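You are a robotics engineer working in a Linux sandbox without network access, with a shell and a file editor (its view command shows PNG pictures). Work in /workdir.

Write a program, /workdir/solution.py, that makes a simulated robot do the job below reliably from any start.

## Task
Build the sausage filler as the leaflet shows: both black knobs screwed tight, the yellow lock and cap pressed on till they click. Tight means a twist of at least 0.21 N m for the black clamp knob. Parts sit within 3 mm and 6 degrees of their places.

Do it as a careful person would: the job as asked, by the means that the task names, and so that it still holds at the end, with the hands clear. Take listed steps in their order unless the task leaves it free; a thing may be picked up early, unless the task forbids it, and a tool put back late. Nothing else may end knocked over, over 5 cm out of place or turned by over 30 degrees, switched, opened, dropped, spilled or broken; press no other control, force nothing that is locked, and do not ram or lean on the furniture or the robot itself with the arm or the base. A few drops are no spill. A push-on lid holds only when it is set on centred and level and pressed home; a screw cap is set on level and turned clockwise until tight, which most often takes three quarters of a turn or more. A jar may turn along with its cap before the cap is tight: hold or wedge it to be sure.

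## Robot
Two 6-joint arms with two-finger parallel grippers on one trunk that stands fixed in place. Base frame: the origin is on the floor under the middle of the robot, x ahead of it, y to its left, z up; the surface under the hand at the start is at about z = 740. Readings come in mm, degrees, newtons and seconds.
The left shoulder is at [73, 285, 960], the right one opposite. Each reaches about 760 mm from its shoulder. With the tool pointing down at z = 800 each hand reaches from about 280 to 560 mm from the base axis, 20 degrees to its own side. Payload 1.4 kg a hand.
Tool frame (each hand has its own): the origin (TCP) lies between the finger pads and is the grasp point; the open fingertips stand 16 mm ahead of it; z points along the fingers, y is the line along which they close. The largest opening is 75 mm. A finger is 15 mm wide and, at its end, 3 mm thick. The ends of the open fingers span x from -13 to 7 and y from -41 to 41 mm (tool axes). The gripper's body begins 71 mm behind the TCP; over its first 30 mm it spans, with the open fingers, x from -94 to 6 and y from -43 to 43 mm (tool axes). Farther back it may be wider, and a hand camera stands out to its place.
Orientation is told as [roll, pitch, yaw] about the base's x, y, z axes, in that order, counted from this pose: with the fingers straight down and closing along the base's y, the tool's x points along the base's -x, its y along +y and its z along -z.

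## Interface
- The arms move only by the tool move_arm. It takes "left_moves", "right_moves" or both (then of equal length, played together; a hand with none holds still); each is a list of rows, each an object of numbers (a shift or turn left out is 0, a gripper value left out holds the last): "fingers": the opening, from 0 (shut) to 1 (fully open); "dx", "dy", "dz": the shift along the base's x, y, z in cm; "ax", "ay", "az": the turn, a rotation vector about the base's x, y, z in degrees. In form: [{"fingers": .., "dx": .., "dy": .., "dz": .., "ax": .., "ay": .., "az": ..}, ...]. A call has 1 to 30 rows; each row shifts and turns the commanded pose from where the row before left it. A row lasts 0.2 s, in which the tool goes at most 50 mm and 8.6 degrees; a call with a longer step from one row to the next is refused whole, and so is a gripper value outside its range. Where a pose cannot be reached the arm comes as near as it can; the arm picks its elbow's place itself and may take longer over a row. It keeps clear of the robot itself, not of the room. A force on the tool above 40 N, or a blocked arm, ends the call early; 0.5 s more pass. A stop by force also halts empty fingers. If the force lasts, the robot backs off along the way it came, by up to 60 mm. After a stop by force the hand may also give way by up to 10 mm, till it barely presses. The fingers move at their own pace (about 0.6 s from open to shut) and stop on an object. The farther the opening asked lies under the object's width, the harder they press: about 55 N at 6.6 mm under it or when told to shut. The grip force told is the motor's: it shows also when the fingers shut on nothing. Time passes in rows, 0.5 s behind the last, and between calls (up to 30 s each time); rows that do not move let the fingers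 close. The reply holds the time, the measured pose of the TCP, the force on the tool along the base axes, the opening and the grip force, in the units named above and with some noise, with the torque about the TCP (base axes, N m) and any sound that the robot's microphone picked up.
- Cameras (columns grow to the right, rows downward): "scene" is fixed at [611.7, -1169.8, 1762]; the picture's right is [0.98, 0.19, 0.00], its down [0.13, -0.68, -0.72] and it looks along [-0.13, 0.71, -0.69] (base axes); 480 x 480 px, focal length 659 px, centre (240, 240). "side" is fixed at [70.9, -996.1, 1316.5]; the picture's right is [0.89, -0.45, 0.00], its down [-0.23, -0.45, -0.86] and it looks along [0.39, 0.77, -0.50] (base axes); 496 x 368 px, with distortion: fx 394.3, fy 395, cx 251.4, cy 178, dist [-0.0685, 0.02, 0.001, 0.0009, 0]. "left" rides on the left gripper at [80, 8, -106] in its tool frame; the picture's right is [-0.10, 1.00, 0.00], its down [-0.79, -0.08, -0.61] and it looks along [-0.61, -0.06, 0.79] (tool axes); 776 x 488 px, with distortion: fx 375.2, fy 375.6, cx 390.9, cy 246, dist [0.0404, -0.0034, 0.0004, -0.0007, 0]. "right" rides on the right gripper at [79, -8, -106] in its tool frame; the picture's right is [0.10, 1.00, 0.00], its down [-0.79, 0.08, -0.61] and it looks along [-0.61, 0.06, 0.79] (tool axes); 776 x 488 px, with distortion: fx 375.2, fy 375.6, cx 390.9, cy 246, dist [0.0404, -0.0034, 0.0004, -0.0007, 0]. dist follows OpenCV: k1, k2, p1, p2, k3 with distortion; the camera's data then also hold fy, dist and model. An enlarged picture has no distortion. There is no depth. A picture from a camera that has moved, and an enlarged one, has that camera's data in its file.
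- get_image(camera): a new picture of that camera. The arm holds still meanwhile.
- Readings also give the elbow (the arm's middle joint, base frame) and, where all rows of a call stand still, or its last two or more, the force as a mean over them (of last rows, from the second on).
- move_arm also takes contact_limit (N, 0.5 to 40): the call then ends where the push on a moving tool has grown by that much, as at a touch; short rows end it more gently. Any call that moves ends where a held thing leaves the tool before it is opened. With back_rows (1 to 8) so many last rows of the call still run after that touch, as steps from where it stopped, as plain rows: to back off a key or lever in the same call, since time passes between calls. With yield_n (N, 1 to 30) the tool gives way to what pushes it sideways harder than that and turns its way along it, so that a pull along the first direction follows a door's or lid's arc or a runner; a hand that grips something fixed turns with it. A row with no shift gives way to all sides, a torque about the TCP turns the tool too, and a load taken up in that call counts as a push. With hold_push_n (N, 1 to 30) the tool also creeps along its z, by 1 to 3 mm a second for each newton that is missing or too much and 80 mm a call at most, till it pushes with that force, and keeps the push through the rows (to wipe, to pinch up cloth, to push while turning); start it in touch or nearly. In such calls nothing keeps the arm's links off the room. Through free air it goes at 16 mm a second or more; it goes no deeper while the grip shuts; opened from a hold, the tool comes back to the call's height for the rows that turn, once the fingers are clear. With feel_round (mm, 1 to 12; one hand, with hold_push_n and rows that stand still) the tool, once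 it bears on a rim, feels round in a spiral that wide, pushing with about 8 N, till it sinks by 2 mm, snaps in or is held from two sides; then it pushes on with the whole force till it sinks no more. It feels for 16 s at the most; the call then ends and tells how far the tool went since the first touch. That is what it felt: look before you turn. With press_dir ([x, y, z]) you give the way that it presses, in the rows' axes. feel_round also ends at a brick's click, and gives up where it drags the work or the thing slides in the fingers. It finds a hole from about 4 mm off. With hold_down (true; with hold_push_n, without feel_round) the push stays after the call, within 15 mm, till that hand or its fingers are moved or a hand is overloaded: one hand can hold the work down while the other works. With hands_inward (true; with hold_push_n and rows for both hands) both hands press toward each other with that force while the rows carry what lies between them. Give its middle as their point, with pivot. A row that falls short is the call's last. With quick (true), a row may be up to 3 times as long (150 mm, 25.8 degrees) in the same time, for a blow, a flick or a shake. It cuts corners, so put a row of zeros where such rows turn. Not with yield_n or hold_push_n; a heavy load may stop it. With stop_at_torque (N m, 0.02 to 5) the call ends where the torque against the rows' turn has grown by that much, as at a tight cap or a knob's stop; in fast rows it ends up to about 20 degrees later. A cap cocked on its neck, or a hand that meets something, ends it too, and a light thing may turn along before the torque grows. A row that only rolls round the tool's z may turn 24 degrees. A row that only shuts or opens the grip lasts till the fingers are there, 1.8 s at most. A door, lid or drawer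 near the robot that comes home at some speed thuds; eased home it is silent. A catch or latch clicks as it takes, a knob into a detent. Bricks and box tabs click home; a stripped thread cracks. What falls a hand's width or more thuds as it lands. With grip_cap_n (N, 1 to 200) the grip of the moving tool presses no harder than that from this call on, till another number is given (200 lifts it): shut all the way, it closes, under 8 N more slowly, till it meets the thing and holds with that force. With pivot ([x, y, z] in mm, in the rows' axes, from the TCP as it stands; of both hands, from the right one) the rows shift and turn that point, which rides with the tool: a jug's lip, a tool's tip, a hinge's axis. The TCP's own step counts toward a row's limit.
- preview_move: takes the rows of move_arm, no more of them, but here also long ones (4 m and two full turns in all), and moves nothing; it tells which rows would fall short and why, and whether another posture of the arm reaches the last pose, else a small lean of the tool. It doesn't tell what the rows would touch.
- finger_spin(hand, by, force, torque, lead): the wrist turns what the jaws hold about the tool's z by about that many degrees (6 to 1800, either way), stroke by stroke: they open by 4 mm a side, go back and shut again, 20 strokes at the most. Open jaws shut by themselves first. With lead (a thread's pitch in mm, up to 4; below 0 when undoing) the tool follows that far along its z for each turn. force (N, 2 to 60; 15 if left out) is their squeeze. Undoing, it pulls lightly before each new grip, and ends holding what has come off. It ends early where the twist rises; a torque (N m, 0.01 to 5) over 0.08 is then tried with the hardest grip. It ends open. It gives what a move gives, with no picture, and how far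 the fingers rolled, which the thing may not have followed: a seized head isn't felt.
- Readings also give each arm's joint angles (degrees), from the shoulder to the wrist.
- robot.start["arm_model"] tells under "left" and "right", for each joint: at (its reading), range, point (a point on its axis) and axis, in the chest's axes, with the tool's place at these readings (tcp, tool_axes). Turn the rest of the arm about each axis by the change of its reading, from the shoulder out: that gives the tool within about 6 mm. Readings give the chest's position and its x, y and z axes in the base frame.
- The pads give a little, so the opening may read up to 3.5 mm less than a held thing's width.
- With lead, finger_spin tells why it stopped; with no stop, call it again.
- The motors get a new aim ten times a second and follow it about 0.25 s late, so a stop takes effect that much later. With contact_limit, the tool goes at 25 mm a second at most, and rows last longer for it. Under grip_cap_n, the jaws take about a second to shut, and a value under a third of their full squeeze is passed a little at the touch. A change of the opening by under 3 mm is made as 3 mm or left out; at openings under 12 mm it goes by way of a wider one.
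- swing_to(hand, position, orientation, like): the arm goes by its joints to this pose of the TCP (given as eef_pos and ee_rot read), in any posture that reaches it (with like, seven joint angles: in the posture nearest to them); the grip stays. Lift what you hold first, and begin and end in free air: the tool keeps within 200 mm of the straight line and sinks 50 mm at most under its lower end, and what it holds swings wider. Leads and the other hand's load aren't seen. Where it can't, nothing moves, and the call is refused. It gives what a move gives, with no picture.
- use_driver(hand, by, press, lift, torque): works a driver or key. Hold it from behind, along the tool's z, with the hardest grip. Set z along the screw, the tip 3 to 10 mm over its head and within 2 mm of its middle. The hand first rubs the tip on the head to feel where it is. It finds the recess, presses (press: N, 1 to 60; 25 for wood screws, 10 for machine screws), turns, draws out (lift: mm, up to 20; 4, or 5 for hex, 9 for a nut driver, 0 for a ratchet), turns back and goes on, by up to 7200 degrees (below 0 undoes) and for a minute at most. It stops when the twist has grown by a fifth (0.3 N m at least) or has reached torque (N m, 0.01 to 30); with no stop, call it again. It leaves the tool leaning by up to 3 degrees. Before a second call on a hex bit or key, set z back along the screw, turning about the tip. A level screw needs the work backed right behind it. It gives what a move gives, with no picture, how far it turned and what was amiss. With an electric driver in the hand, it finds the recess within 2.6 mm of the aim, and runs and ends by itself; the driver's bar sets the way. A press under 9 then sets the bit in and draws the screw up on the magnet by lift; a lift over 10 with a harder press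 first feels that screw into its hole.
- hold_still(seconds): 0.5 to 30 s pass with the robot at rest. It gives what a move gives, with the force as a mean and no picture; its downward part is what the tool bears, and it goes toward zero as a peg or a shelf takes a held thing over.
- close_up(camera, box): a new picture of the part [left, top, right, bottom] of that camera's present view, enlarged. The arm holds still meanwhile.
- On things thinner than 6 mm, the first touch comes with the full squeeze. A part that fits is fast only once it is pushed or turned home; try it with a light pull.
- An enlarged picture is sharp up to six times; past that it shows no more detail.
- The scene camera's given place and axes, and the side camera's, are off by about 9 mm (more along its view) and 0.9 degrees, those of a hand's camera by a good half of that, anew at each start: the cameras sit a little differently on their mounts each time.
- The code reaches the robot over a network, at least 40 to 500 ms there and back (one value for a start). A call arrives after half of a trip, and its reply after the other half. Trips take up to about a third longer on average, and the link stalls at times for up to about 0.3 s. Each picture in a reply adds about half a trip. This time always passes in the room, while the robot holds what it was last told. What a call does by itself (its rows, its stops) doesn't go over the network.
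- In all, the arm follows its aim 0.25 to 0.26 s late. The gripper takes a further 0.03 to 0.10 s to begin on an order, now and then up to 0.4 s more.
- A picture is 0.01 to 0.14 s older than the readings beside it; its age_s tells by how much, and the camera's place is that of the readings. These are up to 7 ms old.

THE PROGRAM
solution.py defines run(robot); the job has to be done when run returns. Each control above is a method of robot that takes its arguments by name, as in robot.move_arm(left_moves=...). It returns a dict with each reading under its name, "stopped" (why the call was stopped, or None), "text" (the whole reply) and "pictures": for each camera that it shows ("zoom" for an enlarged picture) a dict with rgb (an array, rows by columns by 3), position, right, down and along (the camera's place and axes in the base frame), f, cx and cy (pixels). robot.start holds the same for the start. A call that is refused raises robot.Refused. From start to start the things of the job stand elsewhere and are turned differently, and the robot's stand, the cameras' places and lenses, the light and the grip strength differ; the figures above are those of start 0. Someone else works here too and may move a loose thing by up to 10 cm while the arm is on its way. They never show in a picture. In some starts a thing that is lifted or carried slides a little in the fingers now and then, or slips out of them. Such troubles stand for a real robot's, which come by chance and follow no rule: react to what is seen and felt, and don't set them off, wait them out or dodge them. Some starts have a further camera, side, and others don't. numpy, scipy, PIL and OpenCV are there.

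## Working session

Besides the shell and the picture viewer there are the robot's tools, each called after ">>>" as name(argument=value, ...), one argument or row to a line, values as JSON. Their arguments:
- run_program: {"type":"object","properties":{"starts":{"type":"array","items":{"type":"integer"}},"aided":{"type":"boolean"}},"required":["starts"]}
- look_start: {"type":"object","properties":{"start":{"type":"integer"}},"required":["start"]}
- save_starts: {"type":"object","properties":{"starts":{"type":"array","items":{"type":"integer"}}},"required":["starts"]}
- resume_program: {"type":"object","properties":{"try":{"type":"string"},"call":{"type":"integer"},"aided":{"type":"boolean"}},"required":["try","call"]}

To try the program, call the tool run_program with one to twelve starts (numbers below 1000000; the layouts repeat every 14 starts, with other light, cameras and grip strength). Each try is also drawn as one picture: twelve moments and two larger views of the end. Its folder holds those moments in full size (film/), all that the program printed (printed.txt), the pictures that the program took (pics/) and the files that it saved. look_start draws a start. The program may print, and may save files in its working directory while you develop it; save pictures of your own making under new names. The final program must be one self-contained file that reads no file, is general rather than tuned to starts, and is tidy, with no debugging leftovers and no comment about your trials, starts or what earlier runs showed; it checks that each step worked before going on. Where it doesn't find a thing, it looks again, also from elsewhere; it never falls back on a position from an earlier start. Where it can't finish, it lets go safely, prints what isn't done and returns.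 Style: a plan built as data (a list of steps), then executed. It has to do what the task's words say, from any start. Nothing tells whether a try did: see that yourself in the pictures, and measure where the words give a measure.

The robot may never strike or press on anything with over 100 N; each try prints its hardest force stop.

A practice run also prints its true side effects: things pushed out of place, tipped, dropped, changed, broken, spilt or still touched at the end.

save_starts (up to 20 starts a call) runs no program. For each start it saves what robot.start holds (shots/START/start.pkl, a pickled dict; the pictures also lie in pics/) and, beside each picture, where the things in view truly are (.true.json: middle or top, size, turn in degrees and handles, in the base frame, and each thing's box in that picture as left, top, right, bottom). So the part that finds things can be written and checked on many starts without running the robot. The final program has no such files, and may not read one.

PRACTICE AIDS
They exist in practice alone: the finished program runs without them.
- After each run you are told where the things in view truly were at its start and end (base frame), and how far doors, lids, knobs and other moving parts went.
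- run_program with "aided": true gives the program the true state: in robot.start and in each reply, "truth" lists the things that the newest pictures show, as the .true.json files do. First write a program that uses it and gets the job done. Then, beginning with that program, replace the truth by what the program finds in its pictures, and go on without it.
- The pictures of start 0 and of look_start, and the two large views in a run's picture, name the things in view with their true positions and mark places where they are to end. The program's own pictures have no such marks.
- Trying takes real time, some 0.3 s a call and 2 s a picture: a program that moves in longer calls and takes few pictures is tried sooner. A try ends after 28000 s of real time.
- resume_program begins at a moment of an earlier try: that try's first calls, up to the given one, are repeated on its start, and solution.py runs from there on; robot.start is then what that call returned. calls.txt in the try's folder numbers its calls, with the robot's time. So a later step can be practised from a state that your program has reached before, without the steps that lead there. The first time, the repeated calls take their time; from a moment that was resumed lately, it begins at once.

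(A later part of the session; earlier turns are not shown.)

```bash
cd /workdir && cat src/k_scene.py src/j_survey.py
```

```text
# ---------------------------------------------------------------- what stands where

CELL, CORNER, CELLS = 4.0, np.array([100.0, -800.0]), (225, 400)
GROUND = np.dstack([*np.meshgrid(*(low + CELL * np.arange(n) for low, n in zip(CORNER, CELLS))),
                    np.full(CELLS[::-1], TABLE)])


def on_map(image, points):
    cells = np.rint((np.asarray(points)[..., :2] - CORNER) / CELL).astype(int).clip(0, np.subtract(CELLS, 1))
    return image[cells[..., 1], cells[..., 0]]


def morph(mask, operation, size):
    disc = cv2.getStructuringElement(cv2.MORPH_ELLIPSE, (size, size))
    return cv2.morphologyEx(mask.astype(np.uint8), operation, disc) > 0


def floor_maps(shots):
    """For each cell of the table: how far the pictures agree that it is bare, and that it bears wood."""
    bare, wood, seen = np.zeros((3, *CELLS[::-1]))
    for shot in shots:
        view = view_of(shot)
        edges = cv2.morphologyEx(cv2.GaussianBlur(view.tone[..., 1], (0, 0), 1), cv2.MORPH_GRADIENT, np.ones((3, 3)))
        plain = morph(hue_mask(view, "grey") & (edges < 0.065), cv2.MORPH_OPEN, 7)
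        weight = (view.project(GROUND)[1] > 50) * (300 / np.linalg.norm(GROUND - view.eye, axis=2)) ** 3
        for total, mask, level in ((bare, plain, 0), (wood, hue_mask(view, "wood"), 7), (seen, view.clear, 0)):
            total += weight * from_above(view, mask.astype(np.float32), TABLE + level, CORNER, CELLS, CELL)
    return bare / (seen + 1e-3), wood / (seen + 1e-3)


def table_top(bare):
    """The cells of the table and of a wall that may join it: the hull of the largest bare patch."""
    patches = cv2.findContours(morph(bare > 0.6, cv2.MORPH_OPEN, 7).astype(np.uint8), cv2.RETR_EXTERNAL,
                               cv2.CHAIN_APPROX_NONE)[0]
    hull = cv2.convexHull(max(patches, key=cv2.contourArea))
    return cv2.fillConvexPoly(np.zeros(bare.shape, np.uint8), hull, 1) > 0


def behind_front(top, bare):
    """Those of the table's cells that lie straight behind its front edge, where no wall joins it."""
    def front(axes, width):
        cells = plain @ axes
        return cells[cells[:, 0] < cells[:, 0].min() + width, 1]

    plain = GROUND[top & morph(bare > 0.6, cv2.MORPH_OPEN, 7)]
    axes = max(turns(2, np.arange(-70, 71)), key=lambda axes: len(front(axes, 60)))
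    along, ends = GROUND @ axes[:, 1], front(axes, 190)
    return top & (along >= ends.min()) & (along <= ends.max())


def find_leaflet(bare):
    """The leaflet: a straight foot with bare table before it and print behind it."""
    dark, reach, best = (1 - bare).astype(np.float32), 64, (-1, None)
    offsets = np.dstack(np.meshgrid(*[CELL * np.arange(-reach, reach + 1)] * 2))
    for yaw in range(-70, 71, 2):
        depth, along = np.moveaxis(offsets @ turn("z", yaw)[:2, :2], 2, 0)
        strips = [((depth > low) & (depth < high) & (np.abs(along) < 210)).astype(np.float32)
                  for low, high in ((-24, -10), (-4, 4), (10, 110))]
        before, foot, behind = (cv2.filter2D(dark, -1, strip / strip.sum()) for strip in strips)
        score = (foot - before) * np.minimum(np.minimum(behind, 0.9 - behind), 0.3)
        row, column = np.unravel_index(score.argmax(), score.shape)
        if score[row, column] > best[0]:
            best = (score[row, column], shift(*GROUND[row, column]) @ turn("z", yaw))
    return Body(LEAFLET, best[1])


class Part(Body):
    """A part of the filler. Once built in, it has a place on the base and a seat, where it was seen to sit."""

    def __init__(self, kind, at):
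        super().__init__(kind.shape, at)
        self.kind, self.stance, self.place, self.seat = kind, at, None, None

    @property
    def toppled(self):
        return self.kind in (PISTON, BARREL) and lean(self.at) > 45

    def lay(self, at):
        """Puts the part there and turns it that way, but as high and as upright as its stance has it."""
        spin = (at @ inverse(self.stance))[:2, :2]
        self.at = turn("z", bearing((spin[0, 0] + spin[1, 1], spin[1, 0] - spin[0, 1]))) @ self.stance
        self.at[:2, 3] = at[:2, 3]


def judge(view, mask, kind, at, others, play=5.0):
    """Fits a lying part to a view. Gives the edges' support, the share of the part in view, and the pose."""
    body = Body(kind.shape, at, (play, play, 0.7, 1, 1, 6))
    skin = carry(at, kind.shape.skin[:150])
    share = view.sees(skin, others).mean()
    if share < 0.4:
        return 0.0, 0.0, at
    support = fit([view], [body], others, (play, 2.5, 1.2))[0][0]
    skin = carry(body.at @ inverse(at), skin)
    pixels = view.project(skin[view.sees(skin, (body, *others))])[0].astype(int)
    hue = mask[pixels[:, 1], pixels[:, 0]].mean() if len(pixels) else 0.0
    return support * min(hue / 0.55, 1), share, body.at


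def spot_parts(view, mask, kind, stances, spot, reach, others, least=0.2):
    """The poses round a spot at which one view may show such a part, with their support."""
    found, tried = [], []
    step = float(np.clip(kind.shape.reach / 12, 1.5, 3))
    for score, at in scan(view, kind.shape, mask.astype(np.uint8), stances, spot, reach, step)[:40]:
        if len(tried) < 3 and score > least and all(norm(between(at, old) * (1, 1, 1, .3, .3, .3)) > 12 for old in tried):
            tried.append(at)
            least = max(least, 0.7 * score)
            support, _, at = judge(view, mask, kind, at, others)
            found.append((support, at))
    return [item for item in found if item[0] > 0.45]


def on_table(kind):
    return shift(z=TABLE) @ kind.yaws @ kind.lying


def on_rest(kind):
    return shift(z=kind.perch) @ on_table(kind)


def on_side(kind):
    at = (PISTON_FALLEN if kind is PISTON else BARREL_FALLEN) @ shift(*-kind.centre)
    return shift(z=TABLE - carry(at, kind.shape.skin)[:, 2].min()) @ spins(90) @ at


# Which kinds are sought in which stances, and in how many pictures: at first, and when a part may have fallen.
FIRST_SEARCHES = ((KINDS[:-2], on_rest, 2), (KINDS[-2:], on_rest, 2), (KINDS, on_rest, 8))
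LATER_SEARCHES = (*FIRST_SEARCHES[:2], (KINDS, on_table, 8), ((PISTON, BARREL), on_side, 4))


def find_parts(shots, stances, marks, others, depth):
    """Looks for the kinds of parts, in their stances, in the best few pictures of each marked patch of the table.

    Gives parts, each with how well all pictures bear it out.
    """
    spots, counts = np.unique(np.round(GROUND[marks][:, :2] / 100) * 100, axis=0, return_counts=True)
    spots, sights, guesses = spots[counts > 5], [], []
    if not len(spots) or not stances:
        return []
    corners = np.array([around((*spot, TABLE + 20), np.array([50, 50, 20])) for spot in spots])
    for shot in shots:
        view = view_of(shot)
        seen = view.sees(corners.reshape(-1, 3), others).reshape(len(spots), -1).mean(1)
        sights.append(np.sqrt(seen) / np.linalg.norm(corners.mean(1) - view.eye, axis=1))
    for shot, sight in zip(shots, sights):
        view = view_of(shot)
        masks = {hue: hue_mask(view, hue) for hue in {kind.hue for kind in stances}}
        for spot, kind in itertools.product(spots[sight > np.sort(sights, 0)[-depth - 1]], stances):
            found = spot_parts(view, masks[kind.hue], kind, stances[kind], spot, 58, others)
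            guesses += [(support, Part(kind, at)) for support, at in found]
    kept = []
    for _, part in sorted(guesses, key=lambda guess: -guess[0]):
        if all(old.kind is not part.kind or norm(old.middle - part.middle) > 6 for old in kept):
            kept.append(part)
    return sorted(zip(merits(shots, kept, others, 0.0), kept), key=lambda item: -item[0])


def merits(shots, parts, others, trust):
    """How well the pictures bear each part out; one that they hardly show gets the trust."""
    sums = np.tile((0.1 * trust, 0.1), (len(parts), 1))
    for view in map(view_of, shots if parts else ()):
        masks = {hue: hue_mask(view, hue) for hue in {part.kind.hue for part in parts}}
        for total, part in zip(sums, parts):
            support, share, _ = judge(view, masks[part.kind.hue], part.kind, part.at, [b for b in others if b is not part])
            total += share * (300 / norm(part.middle - view.eye)) ** 2 * np.array([support, 1])
    return sums[:, 0] / sums[:, 1]


def footprint(body, margin):
    """The cells of the table that lie under a body or near it."""
    cells = np.rint((body.skin[:, :2] - CORNER) / CELL).astype(np.int32)
    mask = cv2.fillConvexPoly(np.zeros(CELLS[::-1], np.uint8), cv2.convexHull(cells), 1)
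    return morph(mask, cv2.MORPH_DILATE, 2 * int(margin / CELL) + 1)


def distance_map(free):
    return cv2.distanceTransform(free.astype(np.uint8), cv2.DIST_L2, 5) * CELL - CELL / 2


class Boards:
    """The low wooden rests, as far as the floor map shows them."""

    def __init__(self, wood):
        self.away = distance_map(~wood)

    def gaps(self, points):
        return np.maximum(on_map(self.away, points), points[:, 2] - TABLE - 15)


class Scene:
    """Where things stand, as last seen."""

    def __init__(self, base):
        self.base, self.parts = Body(BASE, base), []
        self.leaflet = self.wood = self.boards = self.room = self.planned = None
        self.rests = {}

    @property
    def built(self):
        return [part for part in self.parts if part.seat is not None]

    @property
    def loose(self):
        return [part for part in self.parts if part.seat is None]

    def lying(self, kind):
        return [part for part in self.loose if part.kind is kind]

    def part_on(self, seat):
        return min(self.built, key=lambda part: norm((part.place - seat)[:3, 3]))

    def move_base(self, at):
        self.base.at = at
        for part in self.built:
            part.at = at @ part.seat

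    def work(self, *without):
        """The base and what is built on it, as one body that stands level."""
        whole = Group([Body(BASE, np.eye(4)), *(Body(part.shape, part.seat) for part in self.built if part not in without)])
        return Body(whole, shift(*self.base.at[:3, 3]) @ turn("z", bearing(self.base.at[:, 0])), (3, 3, 3, 0.25, 0.25, 0.7))

    def bodies(self, *without):
        return [body for body in (self.base, self.leaflet, *self.rests.values(), *self.parts) if body not in without]

    def obstacles(self, *without):
        return [body for body in (self.boards, *self.bodies()) if body not in without]

    @property
    def site(self):
        """The base's pose for the work on it."""
        return self.base.at if self.planned is None else self.planned

    def bench(self):
        """The cells of the table that the work on the base needs."""
        return footprint(Body(BASE, self.site), 40) | footprint(Body(NOZZLE.shape, self.site @ NOZZLE_SEAT), 40)

    def lacks(self, kind):
        return kind.count - sum(part.kind is kind for part in self.parts)

    def take_in(self, shots):
        """Finds the loose parts anew in pictures of the whole table and, the first time, what else stands on it."""
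        bare, wood = floor_maps(shots)
        top, first = table_top(bare), self.leaflet is None
        self.leaflet = self.leaflet or find_leaflet(bare)
        self.parts = self.built + list(itertools.compress(self.loose, merits(shots, self.loose, self.bodies(), 1.0) > 0.5))
        reach = np.minimum(*(np.linalg.norm(GROUND[..., :2] - SHOULDER[:2] * (1, side), axis=2) for side in (1, -1)))
        marks = (bare < 0.72) & (reach < 770) & (GROUND[..., 0] > 180) & morph(top, cv2.MORPH_ERODE, 5)
        known = [footprint(body, 8 if body is self.leaflet else 12) for body in (self.leaflet, self.base, *self.loose)]
        marks = morph(marks & ~np.any(known, 0), cv2.MORPH_OPEN, 3)
        for kinds, stances_of, depth in FIRST_SEARCHES if first else LATER_SEARCHES:
            stances = {kind: stances_of(kind) for kind in kinds if self.lacks(kind)}
            for merit, part in find_parts(shots, stances, marks, self.bodies(), depth):
                apart = all(min(old.distance(part.skin).min(), part.distance(old.skin).min()) > -3 for old in self.parts)
                apart &= all(norm(old.middle - part.middle) > 18 for old in self.parts)
                if merit > 0.5 and apart and self.lacks(part.kind):
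                    part.stance = stances[part.kind][0]
                    part.lay(part.at)
                    self.parts.append(part)
                    marks &= ~footprint(part, 14)
            marks &= ~morph(wood > 0.3, cv2.MORPH_DILATE, 3)
        if first:
            self.map_out(shots, behind_front(top, bare), wood > 0.3)

    def map_boards(self, arms):
        """Leaves the boards out where a part lies on one, or leans on one so that it could not be taken otherwise."""
        boards = Boards(self.wood)
        covered = [footprint(part, 26) for part in self.loose if on_map(self.wood, part.skin).mean() > 0.15
                   or boards.gaps(part.skin).min() < 12 and not any(takers(arms, part, [boards]))]
        self.boards = Boards(self.wood & ~np.any(covered, 0))

    def map_out(self, shots, top, wood):
        """Notes the rests, and how far each cell of the table is from them, the leaflet and the table's edge."""
        for part in self.parts:
            level = levelled(part.at)
            if part.kind is BRIDGE:
                self.rests[BRIDGE] = Body(BRIDGE_REST, level)
            if part.kind is RING:
                self.rests[RING] = find_seal_board(shots, level, self.bodies())
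            if part.kind.hue == "yellow":
                wood &= ~footprint(part, 12)
        fixed = np.any([footprint(body, 0) for body in (self.leaflet, *self.rests.values())], 0)
        wood = morph(morph(wood & ~morph(fixed, cv2.MORPH_DILATE, 9), cv2.MORPH_CLOSE, 5), cv2.MORPH_OPEN, 5)
        self.wood = wood
        self.room = distance_map(top & ~wood & ~fixed & (GROUND[..., 0] > 175))


def find_seal_board(shots, guess, others):
    """The square board under the ring."""
    tries = [Body(SEAL_BOARD, guess @ turn("z", yaw)) for yaw in range(0, 90, 10)]
    merits = np.zeros(len(tries))
    for view in map(view_of, shots):
        if view.sees(tries[0].skin[:100], others).mean() > 0.5 and norm(guess[:3, 3] - view.eye) < 550:
            for k, board in enumerate(tries):
                support, count = fit([view], [Body(SEAL_BOARD, board.at, (3, 3, 1, 1, 1, 4))], others, (5, 2.5, 1.2))[0]
                merits[k] += support * count
    return tries[int((2 * merits + np.roll(merits, 1) + np.roll(merits, -1)).argmax())]


# ---------------------------------------------------------------- the first look round

SURVEY = ((35, 220, 0, -45), (35, 400, 7, 45), (10, 440, 12, 45), (0, 330, 4, 0), (-10, 440, 12, -45),
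          (-35, 400, 7, -45), (-35, 220, 0, 45))
SWEEP_OFFSETS = itertools.cycle((9, -9, 2, 6, -5))
CLEAR_HEIGHT = 972.0


def around(point, size):
    return np.asarray(point) + size * np.array(list(itertools.product((-1, 1), repeat=3)))


def vantages(arm, point, distances, tilts, count=2500, aims=((0, -0.3), (0, -0.3))):
    """Postures from which the hand's camera has the point in view, somewhere between two aims in its picture."""
    turned = (turns(2, CHANCE.uniform(-110, 110, count)) @ turns(1, -CHANCE.uniform(*tilts, count))
              @ FINGERS_DOWN[:3, :3] @ turns(0, CHANCE.uniform(-25, 25, count)))
    rays = np.c_[CHANCE.uniform(*aims, (count, 2)), np.ones(count)]
    rays *= CHANCE.uniform(*distances, (count, 1)) / np.linalg.norm(rays, axis=1, keepdims=True)
    tools = np.tile(np.eye(4), (count, 1, 1))
    tools[:, :3, :3] = turned
    tools[:, :3, 3] = point - (turned @ carry(arm.mount, rays)[..., None])[..., 0]
    joints = arm.solve(tools)
    return joints[(headroom(joints) > 10) & (tools[:, 0, 3] > 240) & (tools[:, 1, 3] * arm.side > -150)]


def stays_high(arm, goal):
    tools = arm.tools(np.linspace(arm.joints, goal, 9))
    lowest = (tools[:, 2:3, :3] @ hand_skin(arm.opening)[::5].T + tools[:, 2:3, 3:]).min((1, 2))
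    return lowest[-1] > CLEAR_HEIGHT and lowest.min() > min(CLEAR_HEIGHT - 15, lowest[0] - 1)


def rest_posture(arm):
    return arm.posture(45 * arm.side, 230, 6, -30 * arm.side, 1030)


def measure_cameras(rig):
    """Finds where each camera sits on its hand, and shuts the fingers out of its way."""
    pictures = {arm: [] for arm in rig.arms}
    for posture in ((0, 230, -3, 0), (10, 300, 2, 0), SURVEY[0]):
        rig.swing({arm: arm.posture(*posture) for arm in rig.arms})
        for arm in rig.arms:
            pictures[arm].append(rig.picture(arm))
    for arm in rig.arms:
        fit_mount(arm, pictures[arm])
        rig.fingers(arm, 0)


def sweep(rig, offset=0.0, height=990.0):
    """Pictures of the whole table, each with its arm and that arm's readings."""
    shots = []
    for swing, radius, tilt, twist in SURVEY:
        rig.swing({arm: arm.posture(swing + offset, radius, tilt + (height - 990) / 4.5, twist, height) for arm in rig.arms})
        pictures = [rig.picture(arm) for arm in rig.arms]
        shots += [(arm, arm.sensed, picture) for arm, picture in zip(rig.arms, pictures)]
    rig.swing({arm: rest_posture(arm) for arm in rig.arms})
    return shots


def view_of(shot):
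    arm, sensed, picture = shot
    then = copy.copy(arm)
    then.sensed, then.opening = sensed, 0.0
    return then.view(picture)


def levelled(at):
    return shift(*at[:2, 3], TABLE) @ turn("z", bearing(at[:, 0]))


def spot_base(shots, work=None):
    """The base's pose: that of the large red patch that has its shape most plainly."""
    patches = []
    for k, shot in enumerate(shots):
        view = view_of(shot)
        _, _, stats, middles = cv2.connectedComponentsWithStats(hue_mask(view, "red").astype(np.uint8))
        for area, ray in zip(stats[1:, cv2.CC_STAT_AREA], view.rays(middles[1:])):
            depth = (TABLE + 35 - view.eye[2]) / min(ray[2], -1e-6)
            if depth < 700 and area * (depth / view.focal[0]) ** 2 > 5000:
                patches.append((area * depth, k, (view.eye + depth * ray)[:2]))
    best = (0.6, None)
    for _, k, spot in sorted(patches, key=lambda patch: -patch[0])[:8]:
        if best[0] < 0.8:
            view = view_of(shots[k])
            support, camera = sight_base(view, spot, work)
            if support > best[0]:
                best = (support, levelled(view.camera.at @ inverse(camera)))
    if best[1] is None:
        raise Setback("the base is not to be seen")
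    return best[1]


def calibrate_on_base(rig, spot):
    """Looks at the base from many postures to learn the arms' errors. Gives the base's pose."""
    middle, sightings = np.r_[spot, TABLE + 50], []
    for arm in rig.arms:
        choices, used, good = vantages(arm, middle, (280, 600), (-45, 25)), [arm.joints], 0
        for _ in range(8):
            novelty = np.min([np.linalg.norm((choices - q) * (1, 1, 0.5, 1, 1.5, 0.7), axis=1) for q in used], 0)
            goal = next((choices[k] for k in np.argsort(-novelty) if stays_high(arm, choices[k])), None)
            if goal is None or good == 4:
                break
            used.append(goal)
            rig.swing({arm: goal})
            support, camera = sight_base(rig.look(arm, around(middle, 85)), spot)
            if support > 0.74:
                sightings.append((arm, arm.sensed, camera))
                good += 1
        if good < 2:
            raise Setback(f"the {arm.name} hand's camera cannot make out the base")
        rig.swing({arm: arm.posture(0, 280, 8, 0, 1020)})
        rig.swing({arm: rest_posture(arm)})
    return calibrate(rig.arms, sightings)
```

```bash
cd /workdir && ls runs/049_start75 && ls runs/049_start75/pics | wc -l && ls runs/049_start75/pics | tail -12 && tail -40 runs/049_start75/calls.txt | cut -c1-150; cat src/c_parts.py
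```

```text
calls.txt
film
film.png
pics
printed.txt
solution.py
728
969_right.json
969_right.png
971_left.json
971_left.png
972_right.json
972_right.png
974_left.json
974_left.png
975_right.json
975_right.png
980_zoom.json
980_zoom.png
889 1971.4 s move_arm
890 1973.0 s move_arm
891 1974.1 s move_arm
892 1977.3 s move_arm
893 1982.4 s move_arm
894 1983.4 s swing_to
895 1984.9 s move_arm
896 1988.9 s move_arm
897 1989.2 s get_image
898 1989.6 s get_image
899 1995.0 s move_arm
900 1995.2 s get_image
901 1995.6 s get_image
902 1998.8 s move_arm
903 1999.1 s get_image
904 1999.5 s get_image
905 2003.7 s move_arm
906 2004.0 s get_image
907 2004.4 s get_image
908 2008.5 s move_arm
909 2008.8 s get_image
910 2009.3 s get_image
911 2012.5 s move_arm
912 2012.8 s get_image
913 2013.2 s get_image
914 2018.5 s move_arm
915 2018.8 s get_image
916 2019.2 s get_image
917 2022.9 s move_arm
918 2033.7 s move_arm
919 2038.9 s move_arm
920 2039.9 s swing_to
921 2040.2 s close_up
922 2043.3 s move_arm
923 2044.9 s move_arm
924 2046.4 s move_arm
925 2047.4 s move_arm
926 2050.6 s move_arm
927 2055.6 s move_arm
928 2056.6 s swing_to


# ---------------------------------------------------------------- the things

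ROD_X, ROD_RADIUS, ROD_TOP = 72.1, 3.95, 203.0
CUP_FLOOR, CUP_TOP, SOCKET_TOP = 55.1, 67.0, 59.6
SLOT_BACK, SLOT_FRONT = -56.1, -61.8
NOZZLE_SEAT, LOCK_SEAT = shift(0, -56.5, 34) @ turn("x", 90), shift(0, -58.95, SOCKET_TOP)
KNOB_SEATS, CAP_SEAT = (shift(ROD_X, 0, 183), shift(-ROD_X, 0, 183)), shift(z=226)
NOZZLE_LYING, PISTON_FALLEN, BARREL_FALLEN = shift(0, 42, 18.1) @ turn("x", 96.6), turn("y", 103.1), turn("y", 90)


def mirrored(side, low, high):
    xs = sorted((side * low[0], side * high[0]))
    return Block((xs[0], *low[1:]), (xs[1], *high[1:]))


def base_shape(rough=False):
    """The base about its cup's axis, the socket towards -y. The rough one has only the edges that red borders on."""
    solids = [Block((-94.3, -69.3, 5), (94.3, 59.3, 11.4)), Tube(51, 12, CUP_FLOOR), Tube(51, CUP_FLOOR, 65, 45.8),
              Tube(51, 65, CUP_TOP, 47.5), Block((-25.8, SLOT_BACK, 12), (25.8, -44, SOCKET_TOP))]
    edges = [circle(51.05, CUP_TOP), circle(47.5, CUP_TOP), circle(13.8, CUP_FLOOR, count=36),
             line((-18.6, SLOT_BACK, SOCKET_TOP), (18.6, SLOT_BACK, SOCKET_TOP), 10)]
    walls = [(0, 0, 15, 60, 51.05, 51.05)]
    for s in (1, -1):
        solids += [mirrored(s, (18.6, -65.9, 12), (25.8, SLOT_BACK, SOCKET_TOP)),
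                   mirrored(s, (12, -65.9, 12), (18.6, SLOT_FRONT, SOCKET_TOP)),
                   Tube(ROD_RADIUS, 12, ROD_TOP - 1, at=(s * ROD_X, 0)),
                   Tube(7.6, 12, 19, at=(s * ROD_X, 0)), Tube(7.6, 164, 171, at=(s * ROD_X, 0))]
        edges += [line((s * x, -65.9, 15), (s * x, -65.9, 50), 10) for x in (25.85, 11.95)]
        corners = [(11.95, -65.9), (11.95, SLOT_FRONT), (18.6, SLOT_FRONT), (18.6, SLOT_BACK)]
        edges += [line((s * a[0], a[1], SOCKET_TOP), (s * b[0], b[1], SOCKET_TOP)) for a, b in zip(corners, corners[1:])]
        edges.append(circle(2.9, ROD_TOP, (s * ROD_X, 0), 16))
        walls += [(s * ROD_X, 0, 25, 160, ROD_RADIUS, ROD_RADIUS), (s * ROD_X, 0, 175, 202, ROD_RADIUS, ROD_RADIUS)]
    corners = [(-1, -1), (1, -1), (1, 1), (-1, 1)]
    for a, b in zip(corners, corners[1:] + corners[:1]):
        inward = -np.r_[np.add(a, b), 0]
        edges += [line((94.5 * a[0], 64.5 * a[1] - 5.05, z), (94.5 * b[0], 64.5 * b[1] - 5.05, z), 24, facing)
                  for z, facing in ((11.5, inward), (5.0, -inward))]
    return Shape(solids, edges[2:3] + edges[-8:]) if rough else Shape(solids, edges, walls)


def finger_shape():
    """One finger in the tool's axes, its pad on y = 0, as the hand's camera sees its outline."""
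    outer = [(6.05, 3.09, 15), (6.4, 7.64, -11.36), (6.96, 25.3, -54.36)]
    lower = [(5.04, 0.07, 16), (-4.76, 0.07, 16), (-17.28, 0.07, 2.03), (-38.97, 1.5, -22.06)]
    edges = [line(a, b, 14) for a, b in zip(outer, outer[1:])] + [line((6.05, 0.3, 16), (6.05, 2, 16))]
    edges += [line(a, b, 10, (0, -1, 0)) for a, b in zip(lower, lower[1:])]
    return Shape([Block((0, 3, -40), (1, 4, -39))], edges)


def nozzle_shape():
    """The nozzle along z from the back of its flange; y points up."""
    edges = [circle(8.15, 90), circle(6.1, 90)] + [line((x, 17.4, 0), (x, 17.4, 4.8)) for x in (-17.7, 17.7)]
    edges += [rectangle(17.7, 17.3, z) for z in (0, 4.8)]
    solids = [slab(17.5, 17.1, 0.2, 4.6), Tube(10.4, 4.6, 22), Tube(9.2, 22, 46), Tube(8, 46, 90)]
    return Shape(solids, edges, [(0, 0, 4.8, 18, 10.55, 10.55), (0, 0, 18, 73, 10.55, 8.15), (0, 0, 73, 90, 8.15, 8.15)])


def lock_shape():
    edges = [rectangle(20, 6.45, 0), rectangle(20, 6.45, 18.05), rectangle(18, 4.45, 20.05), uprights(20, 6.45, 0, 18),
             rectangle(17.65, 2.5, -6.05), rectangle(16.65, 1.5, -7.05), uprights(17.65, 2.5, -6, 0)]
    return Shape([slab(19.8, 6.25, 0.2, 18), slab(18, 4.45, 18, 19.9), slab(17.45, 2.3, -6.1, 0.2)], edges)


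def ring_shape(radius, bore, top, bottom=0.0):
    edges = [circle(r, z) for r in (radius, bore) for z in (bottom, top)]
    walls = [(0, 0, bottom, top, radius, radius)] if top - bottom > 8 else []
    return Shape([Tube(radius - 0.1, bottom, top, bore + 0.1)], edges, walls)


def seal_shape():
    return Shape([Tube(44.7, 1, 3.2, 28.1), Tube(43.9, 0, 3.9, 28.1)], [circle(44.85, 3.3), circle(45, 1), circle(28, 4), circle(28, 0.1)])


def barrel_shape():
    edges = [circle(45.05, 108.9, count=30), circle(41.95, 110.1), circle(45.05, 1)]
    return Shape([Tube(44.9, 0, 109, 42.05), Tube(44.2, 109, 110, 42.05)], edges, [(0, 0, 3, 107, 45.05, 45.05)])


def piston_shape(whole=True):
    """The piston, or only its spindle's square end and pin."""
    solids = [Tube(5.8, 24, 153), slab(4.25, 4.25, 153, 168), Tube(3.3, 168, 178.5)]
    edges = [circle(2.4, 179.2, count=12), rectangle(4.46, 4.46, 167.9), rectangle(3.46, 3.46, 168.9),
             uprights(4.46, 4.46, 154, 167.9, 8 if whole else 20)]
    walls = [(0, 0, 169, 178, 3.45, 3.45)]
    if whole:
        solids += [Tube(41.2, 0, 14.9), Tube(13.8, 15, 24.9)]
        edges += [circle(41.35, 15), circle(41.35, 1.3), circle(14, 25, count=30)]
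        walls.append((0, 0, 27, 150, 5.95, 5.95))
    return Shape(solids, edges, walls)


def bridge_shape():
    edges = [rectangle(88, 21.9, 0), rectangle(88, 21.9, 9.6), uprights(88, 21.9, 0, 9.6), circle(7.64, 9.6)]
    return Shape([slab(87.9, 21.8, 0, 9.5)], edges + [circle(4.67, 9.6, (x, 0)) for x in (-ROD_X, ROD_X)])


def wheel_shape():
    solids = [Tube(44.3, 0, 12, 35.5), Tube(42.3, 12, 13.9, 35.5), slab(10.7, 10.7, 0, 13.7),
              slab(35.5, 3.3, 2, 7.2), slab(3.3, 35.5, 2, 7.2)]
    edges = [circle(r, z, count=48) for r, z in ((44.4, 2), (44.4, 11.9), (42.4, 14), (35.4, 14), (35.4, 0.3))]
    edges += [rectangle(10.8, 10.8, 13.8), rectangle(4.92, 4.92, 13.8)]
    for angle, y in itertools.product((0, 90, 180, 270), (-3.4, 3.4)):
        edges.append(line(*carry(turn("z", angle), [(10.8, y, 7.3), (35.4, y, 7.3)])))
    return Shape(solids, edges)


def cap_shape():
    return Shape([Tube(8.9, 0, 15), Tube(4, 15, 16.8)], [circle(9, 0), circle(9, 15)], [(0, 0, 0, 15, 9, 9)])


BASE, ROUGH_BASE, SPINDLE_END, FINGER = base_shape(), base_shape(True), piston_shape(False), finger_shape()
SEAL_BOARD = Shape([slab(50, 50, 0, 8)], [rectangle(50, 50, 8)])
BRIDGE_REST = Shape([slab(75, 28, 0, 8)] + [Block((x - 3, -28, 8), (x + 3, 28, 15.8)) for x in (-48, 48)])
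LEAFLET = Shape([Block((0, -210, 0), (195, 210, 265), [(-2, 0, 1, 0)])])
BLADE = Shape([Block((-60, -0.6, -11), (7.2, 9, 16.8), [(0, 1, 0.172, 6.5), (-1, 0, 0.92, 20.2)]),
               Block((-96, -0.6, -75), (7.2, 27, -11), [(0, 1, 0.41, 3.9), (-1, 0, 0.92, 20.2)])])
PALM = Shape([Block((-96, -46, -130), (9, 46, -62))])
HOUSING = Shape([Block((-99, -49, -108), (12, 49, -66)), Block((-84, -40, -225), (-4, 40, -108)),
                 Block((-4, -16, -130), (66, 16, -96)), Block((64, -22, -124), (96, 22, -90), [(0.8, 0, 0.6, 13)])])
STAND = Shape([Block((120, -465, 828), (163, 465, 897))])
PAD = np.array([(6.2, -60), (6.2, 16), (-4.8, 16), (-74.7, -60)])


# ---------------------------------------------------------------- ways to hold them

@dataclass
class Grip:
    """The tool's pose on a part, and the fingers' gap on it and on the way to it.

    A rough grip only moves a part about. A grip that comes in askew turns the part square as the fingers shut.
    """
    tool: np.ndarray
    width: float
    opening: float
    cost: float = 0.0
    rough: bool = False
    skew: np.ndarray = None

    @property
    def approach(self):
        return self.tool if self.skew is None else self.skew @ self.tool


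def pinch(point, heading, tilt, depth):
    """The tool's pose with the point in the middle of the pads and the fingertips that far below it."""
    corners = carry(hand_at((0, 0, 0), 0, tilt), np.c_[PAD[:, 0], np.zeros(4), PAD[:, 1]])
    low = int(corners[:, 2].argmin())
    level = corners[low, 2] + depth
    sides = [np.interp(level, side[:, 2], side[:, 0]) for side in (corners[low::-1], corners[low:])]
    return shift(*point) @ turn("z", heading) @ hand_at((-np.mean(sides), 0, -level), 0, tilt)


TILTS = (-24, -12, 0, 10, 18, 26, 34, 41, 47, 53)


def pinches(points, headings, depth, width, opening, cost=0.0, rough=False, frame=np.eye(4), tilts=TILTS):
    return [Grip(frame @ pinch(point, heading, tilt, depth), width, opening, cost + (abs(tilt - 8) / 35) ** 2, rough)
            for point, heading, tilt in itertools.product(points, headings, tilts)]


def leaning(grips, angle):
    """Rough grips that lean to either side about the lower fingertip, for parts that lie close to something tall."""
    found = []
    for grip, side in itertools.product(grips, (1, -1)):
        tip = grip.tool @ shift(0, side * (grip.width / 2 + 4), 16)
        tool = tip @ turn("x", side * angle) @ inverse(tip) @ grip.tool
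        depth = (inverse(grip.tool) @ tool)[2, 3]
        found.append(Grip(grip.tool @ shift(z=depth), grip.width, grip.width + 12, grip.cost + 3, True,
                          tool @ shift(z=-depth) @ inverse(grip.tool)))
    return found


def upright_grips(height, depth, width, opening, lean):
    grips = pinches([(0, 0, height)], (0,), depth, width, opening)
    return grips + leaning(grips[1:3], lean)


def nozzle_grips():
    """Grips on the tube that keep clear of the flange and the table, and rough ones on the flange's edges."""
    grips, lying, flange = [], turn("x", -90) @ turn("z", -90), slab(17.8, 18, 0, 4.8)
    for along, roll in itertools.product((19, 27, 36, 46), (0, -15, 15, -30, 30)):
        cost = abs(along - 24) / 30 + abs(roll) / 25
        grips += pinches([(along, 0, 0)], (0, 180), 10.5, 20, 38, cost, frame=turn("z", roll) @ lying)
    rim = np.vstack([np.linspace(a, b, 30) for a, b in zip(PAD, PAD[1:])])
    shut, wide = (np.vstack([np.insert(rim, 1, y, axis=1) for y in (-half, half)]) for half in (12, 22))
    grips = [grip for grip in grips if flange.distance(carry(grip.tool, shut)).min() > 2.5
             and carry(NOZZLE_LYING @ grip.tool, wide)[:, 2].min() > -2.5]
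    return grips + pinches([(2.4, 0, 4)], (0, 180), 10, 35.6, 52, 2, True, lying, TILTS + (60,))


def lock_grips():
    lying, tilts = turn("x", -90), (-31, -26, 28, 36, 42, 47, 53)
    ends = pinches([(0, -13, 0)], (90, -90), 5.6, 40, 56, frame=lying, tilts=tilts)
    rough = (pinches([(0, -10, 0)], (90, -90), 5.6, 40, 56, 0.2, True, lying)
             + pinches([(0, -6.5, 0)], (0, 180), 5.6, 27, 44, 0.5, True, lying))
    return ends + rough + leaning([grip for k, grip in enumerate(rough) if k % len(TILTS) < 3], 9)


def piston_grips():
    """Grips on the spindle, and rough ones for a toppled piston: those square to the spindle stand it up again."""
    square = [Grip(hand_at((0, 0, height), 0, tilt) @ shift(3, 0, -5), 13, 40, 4 + height / 100, True)
              for height, tilt in itertools.product((104, 126), (86, 94, 102))]
    lying = pinches(carry(PISTON_FALLEN, [(0, 0, 80), (0, 0, 115)]), (0, 180), 10, 13, 40, 9, True, inverse(PISTON_FALLEN))
    return pinches([(0, 0, 128)], range(0, 90, 15), 14, 13, 56, tilts=TILTS[3:] + (62, 70, 78)) + square + lying


def bridge_grips():
    grips = pinches([(x, 0, 5) for x in (0, -15, 15)], (0,), 6.5, 44, 62)
    return grips + [replace(grip, opening=75, cost=grip.cost + abs(skew) / 12, skew=turn("z", skew))
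                    for grip in grips[:len(TILTS)] for skew in (-34, -25, -14, 14, 25, 34)]


def spins(count):
    return np.array([turn("z", angle) for angle in np.arange(count) * 360 / count])


@dataclass(eq=False)
class Kind:
    """A kind of part: how it looks, how it lies on the table, which turns leave it the same, how to hold it."""
    name: str
    shape: Shape
    hue: str
    lying: np.ndarray
    yaws: np.ndarray
    symmetry: np.ndarray
    grips: list
    weight: float
    count: int = 1
    perch: float = 0.0

    @property
    def centre(self):
        return self.shape.skin.mean(0)


ROUND, FLAT = spins(24), np.eye(4)
NOZZLE = Kind("nozzle", nozzle_shape(), "white", NOZZLE_LYING, spins(30), spins(1), nozzle_grips(), 0.3)
LOCK = Kind("yellow lock", lock_shape(), "yellow", shift(0, 6.5, 6.45) @ turn("x", 90), spins(24), spins(2),
            lock_grips(), 0.1)
RING = Kind("blue ring", seal_shape(), "blue", FLAT, spins(1), ROUND,
            pinches([(0, 36.5, 2), (0, -36.5, 2)], (0,), 4.2, 18, 32), 0.2, perch=14)
BARREL = Kind("barrel", barrel_shape(), "white", FLAT, spins(1), ROUND,
              pinches([(0, 43.5, 101), (0, -43.5, 101)], (0,), 10, 3, 24, tilts=TILTS + (61,)), 2.0)
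PISTON = Kind("piston", piston_shape(), "white", FLAT, spins(1), spins(4), piston_grips(), 2.0)
BRIDGE = Kind("red bridge", bridge_shape(), "red", FLAT, spins(48)[:24], spins(2), bridge_grips(), 1.0,
              perch=16)
WASHER = Kind("washer", ring_shape(12, 4.45, 3.9), "white", FLAT, spins(1), ROUND,
              upright_grips(2.2, 2.2, 24, 38, 4.5), 0.0, 2)
KNOB = Kind("black knob", ring_shape(15.05, 4.28, 16.9, 4.1), "black", FLAT, spins(1), ROUND,
            upright_grips(10.5, 7.5, 30, 46, 16), 0.2, 2)
WHEEL = Kind("hand wheel", wheel_shape(), "black", FLAT, spins(24)[:6], spins(4),
             pinches([(0, 0, 11.3)], (0,), 3.6, 21.6, 36)
             + [Grip(turn("z", 45) @ grip.tool, 9, 24, grip.cost + 1.5)
                for grip in pinches([(0, 40, 8), (0, -40, 8)], (0,), 6, 9, 24)], 0.6)
CAP = Kind("yellow cap", cap_shape(), "yellow", FLAT, spins(1), ROUND, upright_grips(9, 6.5, 18, 34, 16), 0.0)
KINDS = (BRIDGE, RING, WHEEL, BARREL, PISTON, LOCK, KNOB, CAP, NOZZLE, WASHER)
```

```bash
cd /workdir && sed -n 1,290p src/l_planning.py
```

```text
# ---------------------------------------------------------------- keeping clear

LINK_RADIUS = 44.0
HAND_MARGINS = np.r_[np.tile(np.interp(FINGER_POINTS[:, 2], (-60, -5), (6, 1)), 2), np.full(len(HOUSING_POINTS), 7.0)]
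TABLE_MARGINS = np.r_[np.tile(np.interp(FINGER_POINTS[:, 2], (-50, 0), (4, -2.5)), 2), np.zeros(len(HOUSING_POINTS))]


def link_points(arm, joints):
    """Points on the axes of the upper arm, the forearm, the wrist and its motor."""
    places = carry(arm.root, chain(arm.side, joints)[1])
    shares = [np.linspace(0, 1, count + 1)[1:, None] for count in (8, 8, 3, 3)]
    links = [places[..., k:k + 1, :] * (1 - share) + places[..., k + 1:k + 2, :] * share for k, share in enumerate(shares)]
    return np.concatenate(links, -2)[..., 3:, :]


class Limb:
    """An arm and its load, standing still, as a thing to keep clear of."""

    def __init__(self, arm, rise=0.0):
        self.links = link_points(arm, arm.joints) + rise * UP
        bodies = [Body(HOUSING, arm.tool), *arm.hand()[:2], *filter(None, [arm.held])]
        self.bodies = [Body(body.shape, shift(z=rise) @ body.at) for body in bodies]

    def gaps(self, points):
        gaps = np.min([body.gaps(points, 105.0) for body in self.bodies], 0)
        near = ((points > self.links.min(0) - 120) & (points < self.links.max(0) + 120)).all(1)
        away = np.linalg.norm(points[near, None] - self.links, axis=2).min(1) - LINK_RADIUS
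        gaps[near] = np.minimum(gaps[near], away)
        return gaps - 28


def clearance(arm, joints, opening, obstacles, load=None):
    """How much room, beyond the least that it needs, the arm has in each of these postures."""
    joints = np.atleast_2d(joints)
    own = hand_skin(opening) if load is None else np.vstack([hand_skin(opening), load])
    tools, links = arm.tools(joints), link_points(arm, joints)
    points = np.concatenate([own @ tools[:, :3, :3].transpose(0, 2, 1) + tools[:, None, :3, 3], links], 1)
    rest = np.r_[np.zeros(len(own) - len(HAND_MARGINS)), np.full(links.shape[1], LINK_RADIUS + 5)]
    gaps = np.min([thing.gaps(points.reshape(-1, 3)) for thing in (Body(STAND, np.eye(4)), *obstacles)], 0)
    return np.minimum(gaps.reshape(len(joints), -1) - np.r_[HAND_MARGINS, rest],
                      points[..., 2] - TABLE - np.r_[TABLE_MARGINS, rest]).min(1)


def strain(arm, joints):
    """How awkward postures are for fine work; without end where they cannot be taken."""
    room, joints = headroom(joints), np.nan_to_num(joints)
    tools, places = chain(arm.side, joints)
    radius = np.linalg.norm((tools[..., :3, 3] - arm.shoulder)[..., :2], axis=-1)
    bend = np.maximum(joints[..., 2] - ELBOW_BEND, 1)
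    cost = (5 / np.maximum(room, 1) + ((joints[..., 4] - 90) / 45) ** 2 + (joints[..., 5] / 110) ** 2
            + (30 / bend) ** 4 + (radius / 520) ** 4 + (210 / np.maximum(radius, 1)) ** 4)
    clear = STAND.distance(places[..., 2:, :]).min(-1) > LINK_RADIUS + 12
    return np.where((room > 2.5) & (bend > 16) & clear, cost, np.inf)


def straight(start, goal):
    """Poses along the straight line between two."""
    move = between(start, goal)
    count = int(max(norm(move[:3]) / 6, norm(move[3:]) / 3)) + 2
    return np.array([nudged(start, share * move) for share in np.linspace(0, 1, count)])


def route(arm, goal, obstacles, margin=16.0):
    """Postures through which the arm gets to the goal with room to spare; None if there is no way."""
    load = None if arm.held is None else carry(arm.grip, arm.held.shape.skin[:350])
    ends = np.array([arm.joints, goal])
    end_tools, end_room = arm.tools(ends), clearance(arm, ends, arm.opening, obstacles, load)

    def passable(a, b):
        joints = np.linspace(a, b, int(np.abs(b - a).max() / 1.5) + 2)
        for some in (joints[::6], joints):
            away = np.linalg.norm(arm.tools(some)[:, None, :3, 3] - end_tools[:, :3, 3], axis=2)
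            need = np.minimum(margin, (end_room - 3 + 0.1 * away).min(1))
            if (clearance(arm, some, arm.opening, obstacles, load) < need).any():
                return False
        return True

    if passable(*ends):
        return list(ends)
    nodes = [*ends]
    for tool, joints in zip(end_tools, ends):
        for rise, back, tilt in itertools.product((45, 100, 170, 240), (0, 70, 150), (0, 14)):
            own = turn("z", -arm.side * joints[0])[:3, :3]
            nodes.append(arm.solve(nudged(tool, np.r_[own @ (-back, 0, rise), own @ (0, -tilt, 0)])))
        nodes += [arm.solve(nudged(tool, step)) for step in CHANCE.normal((0, 0, 50, 0, 0, 0), (55, 55, 45, 10, 10, 15), (30, 6))]
    for _ in range(40):
        swing = -arm.side * CHANCE.uniform(ends[:, 0].min() - 12, ends[:, 0].max() + 12)
        nodes.append(arm.posture(swing, *CHANCE.uniform((230, 0, 0, 880), (560, 45, 0, 1120))))
        nodes[-1][5] = CHANCE.uniform(*np.sort(ends[:, 5]))
    nodes = np.array(nodes[2:])[np.isfinite(strain(arm, np.array(nodes[2:])))]
    nodes = np.vstack([ends, nodes[clearance(arm, nodes, arm.opening, obstacles, load) > 0.6 * margin]])
    costs = np.linalg.norm((nodes[:, None] - nodes) * (1, 1, 0.8, 0.7, 0.7, 0.5), axis=2) + 15
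    checked = {(0, 1)}
    costs[0, 1] = costs[1, 0] = np.inf
    for _ in range(250):
        before, way = dijkstra(costs, indices=1, return_predecessors=True)[1], [0]
        while before[way[-1]] >= 0:
            way.append(before[way[-1]])
        if len(way) == 1:
            return None
        for a, b in zip(way, way[1:]):
            if (a, b) not in checked and not passable(nodes[a], nodes[b]):
                costs[a, b] = costs[b, a] = np.inf
                break
            checked.add((a, b))
        else:
            return list(nodes[way])
    return None


def framed(cameras, points):
    """The share of the points that a hand's camera, at each of these poses, has in its picture beside the shut fingers."""
    local = (points - cameras[:, None, :3, 3]) @ cameras[:, :3, :3]
    across, down = np.moveaxis(local[..., :2] / np.maximum(local[..., 2:], 1), -1, 0)
    return ((np.abs(across) < 0.95) & (np.abs(down) < 0.58) & (np.abs(across) > 0.8 * down + 0.15)).mean(1)


def watch_posts(watcher, arm, scene, spot, sink):
    """New postures, best first, from which the watcher's camera sees the arm's work at a spot and leaves it room."""
    choices = vantages(watcher, spot, (190, 560), (0, 65), 12000, ((-0.6, -0.35), (0.6, 0.25)))
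    cameras, work = watcher.tools(choices) @ watcher.mount, np.vstack([thing.skin for thing in (scene.base, *scene.built)])
    marks = [work[np.argsort(np.linalg.norm(work - spot, axis=1))[:400:10]]] + ([arm.held.skin[:40]] if arm.held else [])
    rays, own = cameras[:, :3, 3] - spot, unit((arm.tool @ arm.mount)[:2, 3] - spot[:2])
    away, novelty = np.linalg.norm(rays, axis=1), np.linalg.norm((cameras - watcher.tool @ watcher.mount)[:, :3, 3], axis=1)
    costs = (away / 250 + (rays[:, :2] @ own) ** 2 / (rays[:, :2] ** 2).sum(1) + ((rays[:, 2] / away - 0.55) / 0.3) ** 2
             + 0.15 * strain(watcher, choices) + 2 * np.exp(-(novelty / 90) ** 2)
             - 2 * framed(cameras, work[::len(work) // 60]) - 5 * framed(cameras, around(spot, np.array([35, 35, 20]))))
    limbs = [Limb(arm, rise) for rise in (-sink, 0, 30)]
    things = [scene.base, *scene.parts]
    posts = []
    for some in np.array_split(np.argsort(costs), len(costs) // 60 + 1):
        if len(posts) < 25 and len(some):
            for k in some[clearance(watcher, choices[some], 0, [*scene.obstacles(), *limbs]) > 22][:15]:
                hidden = [np.any([body.hides(spot + rays[k], points) for body in (*limbs[1].bodies, *things)], 0).mean()
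                          for points in marks]
                posts.append((costs[k] + 3 * sum(hidden), k))
    return [choices[k] for _, k in sorted(posts)]


# ---------------------------------------------------------------- choosing how to hold a part

HOVER = 40.0


@dataclass
class Move:
    """How a part goes from one place to another: both poses are those on which the grip lies."""
    arm: Arm
    grip: Grip
    shape: Shape
    source: np.ndarray
    goal: np.ndarray
    cost: float


def freed(grip):
    """The fingers' gap that lets go of a part."""
    return min(grip.width + 12, grip.opening, WIDEST)


def hold_costs(arm, holds, poses, rise):
    """The strain of each of the tool's poses on a part for each of the part's poses, there and lifted."""
    tools = poses[None] @ np.array(holds)[:, None]
    return (strain(arm, arm.solve(tools)) + strain(arm, arm.solve(shift(z=rise) @ tools))) / 2


def has_room(arm, tool, opening, rise, obstacles):
    """Whether the hand can come straight down to this pose."""
    joints = arm.solve(np.array([shift(z=z) @ tool for z in spaced(0, rise, 14)]))
    return all(clearance(arm, some, opening, obstacles).min() > 0 for some in (joints[:1], joints[1:]))


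def hemmed_in(tool, opening, obstacles):
    """Whether the hand could not rise from this pose straight up into free air."""
    points = (carry(tool, hand_skin(opening)[::3]) + np.outer(range(60, 241, 30), UP)[:, None]).reshape(-1, 3)
    return min(thing.gaps(points).min() for thing in obstacles) < 8


def can_take(arm, grip, part, source, obstacles):
    """Whether the hand has room to come down on a part and to shut, and the part to turn square in it."""
    tool, others = source @ grip.approach, [thing for thing in obstacles if thing is not part]
    if not has_room(arm, tool, grip.opening, HOVER, [part, *others]) or not has_room(arm, tool, grip.width, 1, others):
        return False
    turned = carry(tool @ inverse(grip.tool), part.shape.skin)
    return grip.skew is None or all(thing.gaps(turned).min() > min(4, thing.gaps(part.skin).min() - 1) for thing in others)


def takers(arms, part, obstacles):
    """The arms and grips that can take a part among the obstacles, easiest first, each with its cost."""
    grips, sources = part.kind.grips, part.at @ part.kind.symmetry
    options = [(arm, grip, grip.cost + costs) for arm in arms
               for grip, costs in zip(grips, hold_costs(arm, [grip.approach for grip in grips], sources, HOVER))]
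    for arm, grip, costs in sorted(options, key=lambda option: option[2].min()):
        for k in np.argsort(costs)[:np.isfinite(costs).sum()]:
            if can_take(arm, grip, part, sources[k], obstacles):
                yield arm, grip, costs[k]
                break


def plan_move(arms, part, goal, rise, obstacles, later, rough=False, effort=400):
    """The easiest way for one arm to take a part among the obstacles and to set it down among the later ones."""
    kind = part.kind
    grips = [grip for grip in kind.grips if rough or not grip.rough]
    sources, goals = part.at @ kind.symmetry, goal @ kind.symmetry
    options = []
    for arm in arms:
        taking = hold_costs(arm, [grip.approach for grip in grips], sources, HOVER)
        setting = 1.5 * hold_costs(arm, [grip.tool for grip in grips], goals, rise)
        options += [(grip.cost + a.min() + b.min(), arm, grip, a, b) for grip, a, b in zip(grips, taking, setting)]
    best, checks = None, itertools.count()

    def easiest(poses, costs, fits):
        return next(((poses[k], costs[k]) for k in np.argsort(costs)[:np.isfinite(costs).sum()]
                     if next(checks) < effort and fits(poses[k])), (None, np.inf))

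    for least, arm, grip, taking, setting in sorted(options, key=lambda option: option[0]):
        if least >= (best.cost if best else np.inf):
            break
        source, first = easiest(sources, taking, lambda at: can_take(arm, grip, part, at, obstacles))
        if source is not None:
            first += 2 * hemmed_in(source @ grip.approach, grip.opening, obstacles)
            target, second = easiest(goals, setting, lambda at: all(
                has_room(arm, at @ grip.tool, gap, height, later) for gap, height in ((freed(grip), rise), (grip.width, 1))))
            if grip.cost + first + second < (best.cost if best else np.inf):
                best = Move(arm, grip, part.shape, source, target, grip.cost + first + second)
    return best


def in_the_way(move, rise, parts):
    """Those of the parts that leave no room for a move, and the cells of the table that it needs."""
    arm, grip, taken = move.arm, move.grip, Body(move.shape, move.source)
    needed = [footprint(Body(shape, tool), 30) for tool in (move.source @ grip.approach, move.goal @ grip.tool)
              for shape in (HOUSING, BLADE)]
    return [part for part in parts if not can_take(arm, grip, taken, move.source, [part])
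            or not has_room(arm, move.goal @ grip.tool, freed(grip), rise, [part])], np.any(needed, 0)


@dataclass
class Stage:
    """The filler as it stands before a step, the pose at which the step's part is let go, and the room over it."""
    filler: list
    seat: np.ndarray
    rise: float


def staged(step, base):
    before = itertools.takewhile(lambda other: other is not step, PLAN)
    built = [Body(other.kind.shape, base @ other.seat) for other in before if other.action == "fit_part"]
    return Stage([Body(BASE, base), *built], base @ shift(z=step.release) @ step.seat, step.entries[0] + 14)


def last_fitting(kind):
    return [step for step in PLAN if step.action == "fit_part" and step.kind is kind][-1]


class Padded:
    """A body with a margin round it."""

    def __init__(self, body, margin):
        self.body, self.margin = body, margin

    def gaps(self, points):
        return self.body.gaps(points) - self.margin


def crowded(arms, scene, parts, base, margin):
    """Those of the parts that no hand could take when their turn comes, with the filler being built there."""
    fixed, found = scene.obstacles(scene.base, *scene.parts), []
    for part in parts:
        filler = [Padded(body, margin) for body in staged(last_fitting(part.kind), base).filler]
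        if not any(takers(arms, part, [*fixed, *filler])) and any(takers(arms, part, fixed)):
            found.append(part)
    return found


def parking_places(scene, part, taken, count=900):
    """Poses at which a part would lie free on the table, outside the cells that are taken; a toppled one may stay so."""
    for body in scene.bodies(part):
        taken = taken | footprint(body, 8 + 0.15 * (body.skin[:, 2].max() - TABLE))
    room = np.minimum(scene.room, distance_map(~taken))
    stances = [part.kind.lying] + [shift(z=-TABLE) @ on_side(part.kind)[0]] * part.toppled
    spots = GROUND[(room > 30) & (GROUND[..., 0] > 240) & (GROUND[..., 0] < 660) & (np.abs(GROUND[..., 1]) < 600)]
    places = [shift(*spot) @ turn("z", CHANCE.uniform(0, 360)) @ stance
              for spot, stance in zip(CHANCE.permutation(spots)[:count], itertools.cycle(stances))]
    places = [(on_map(room, carry(place, part.shape.skin[:200])).min(), place) for place in places]
    return [(25 / free, place) for free, place in places if free > 18]
```

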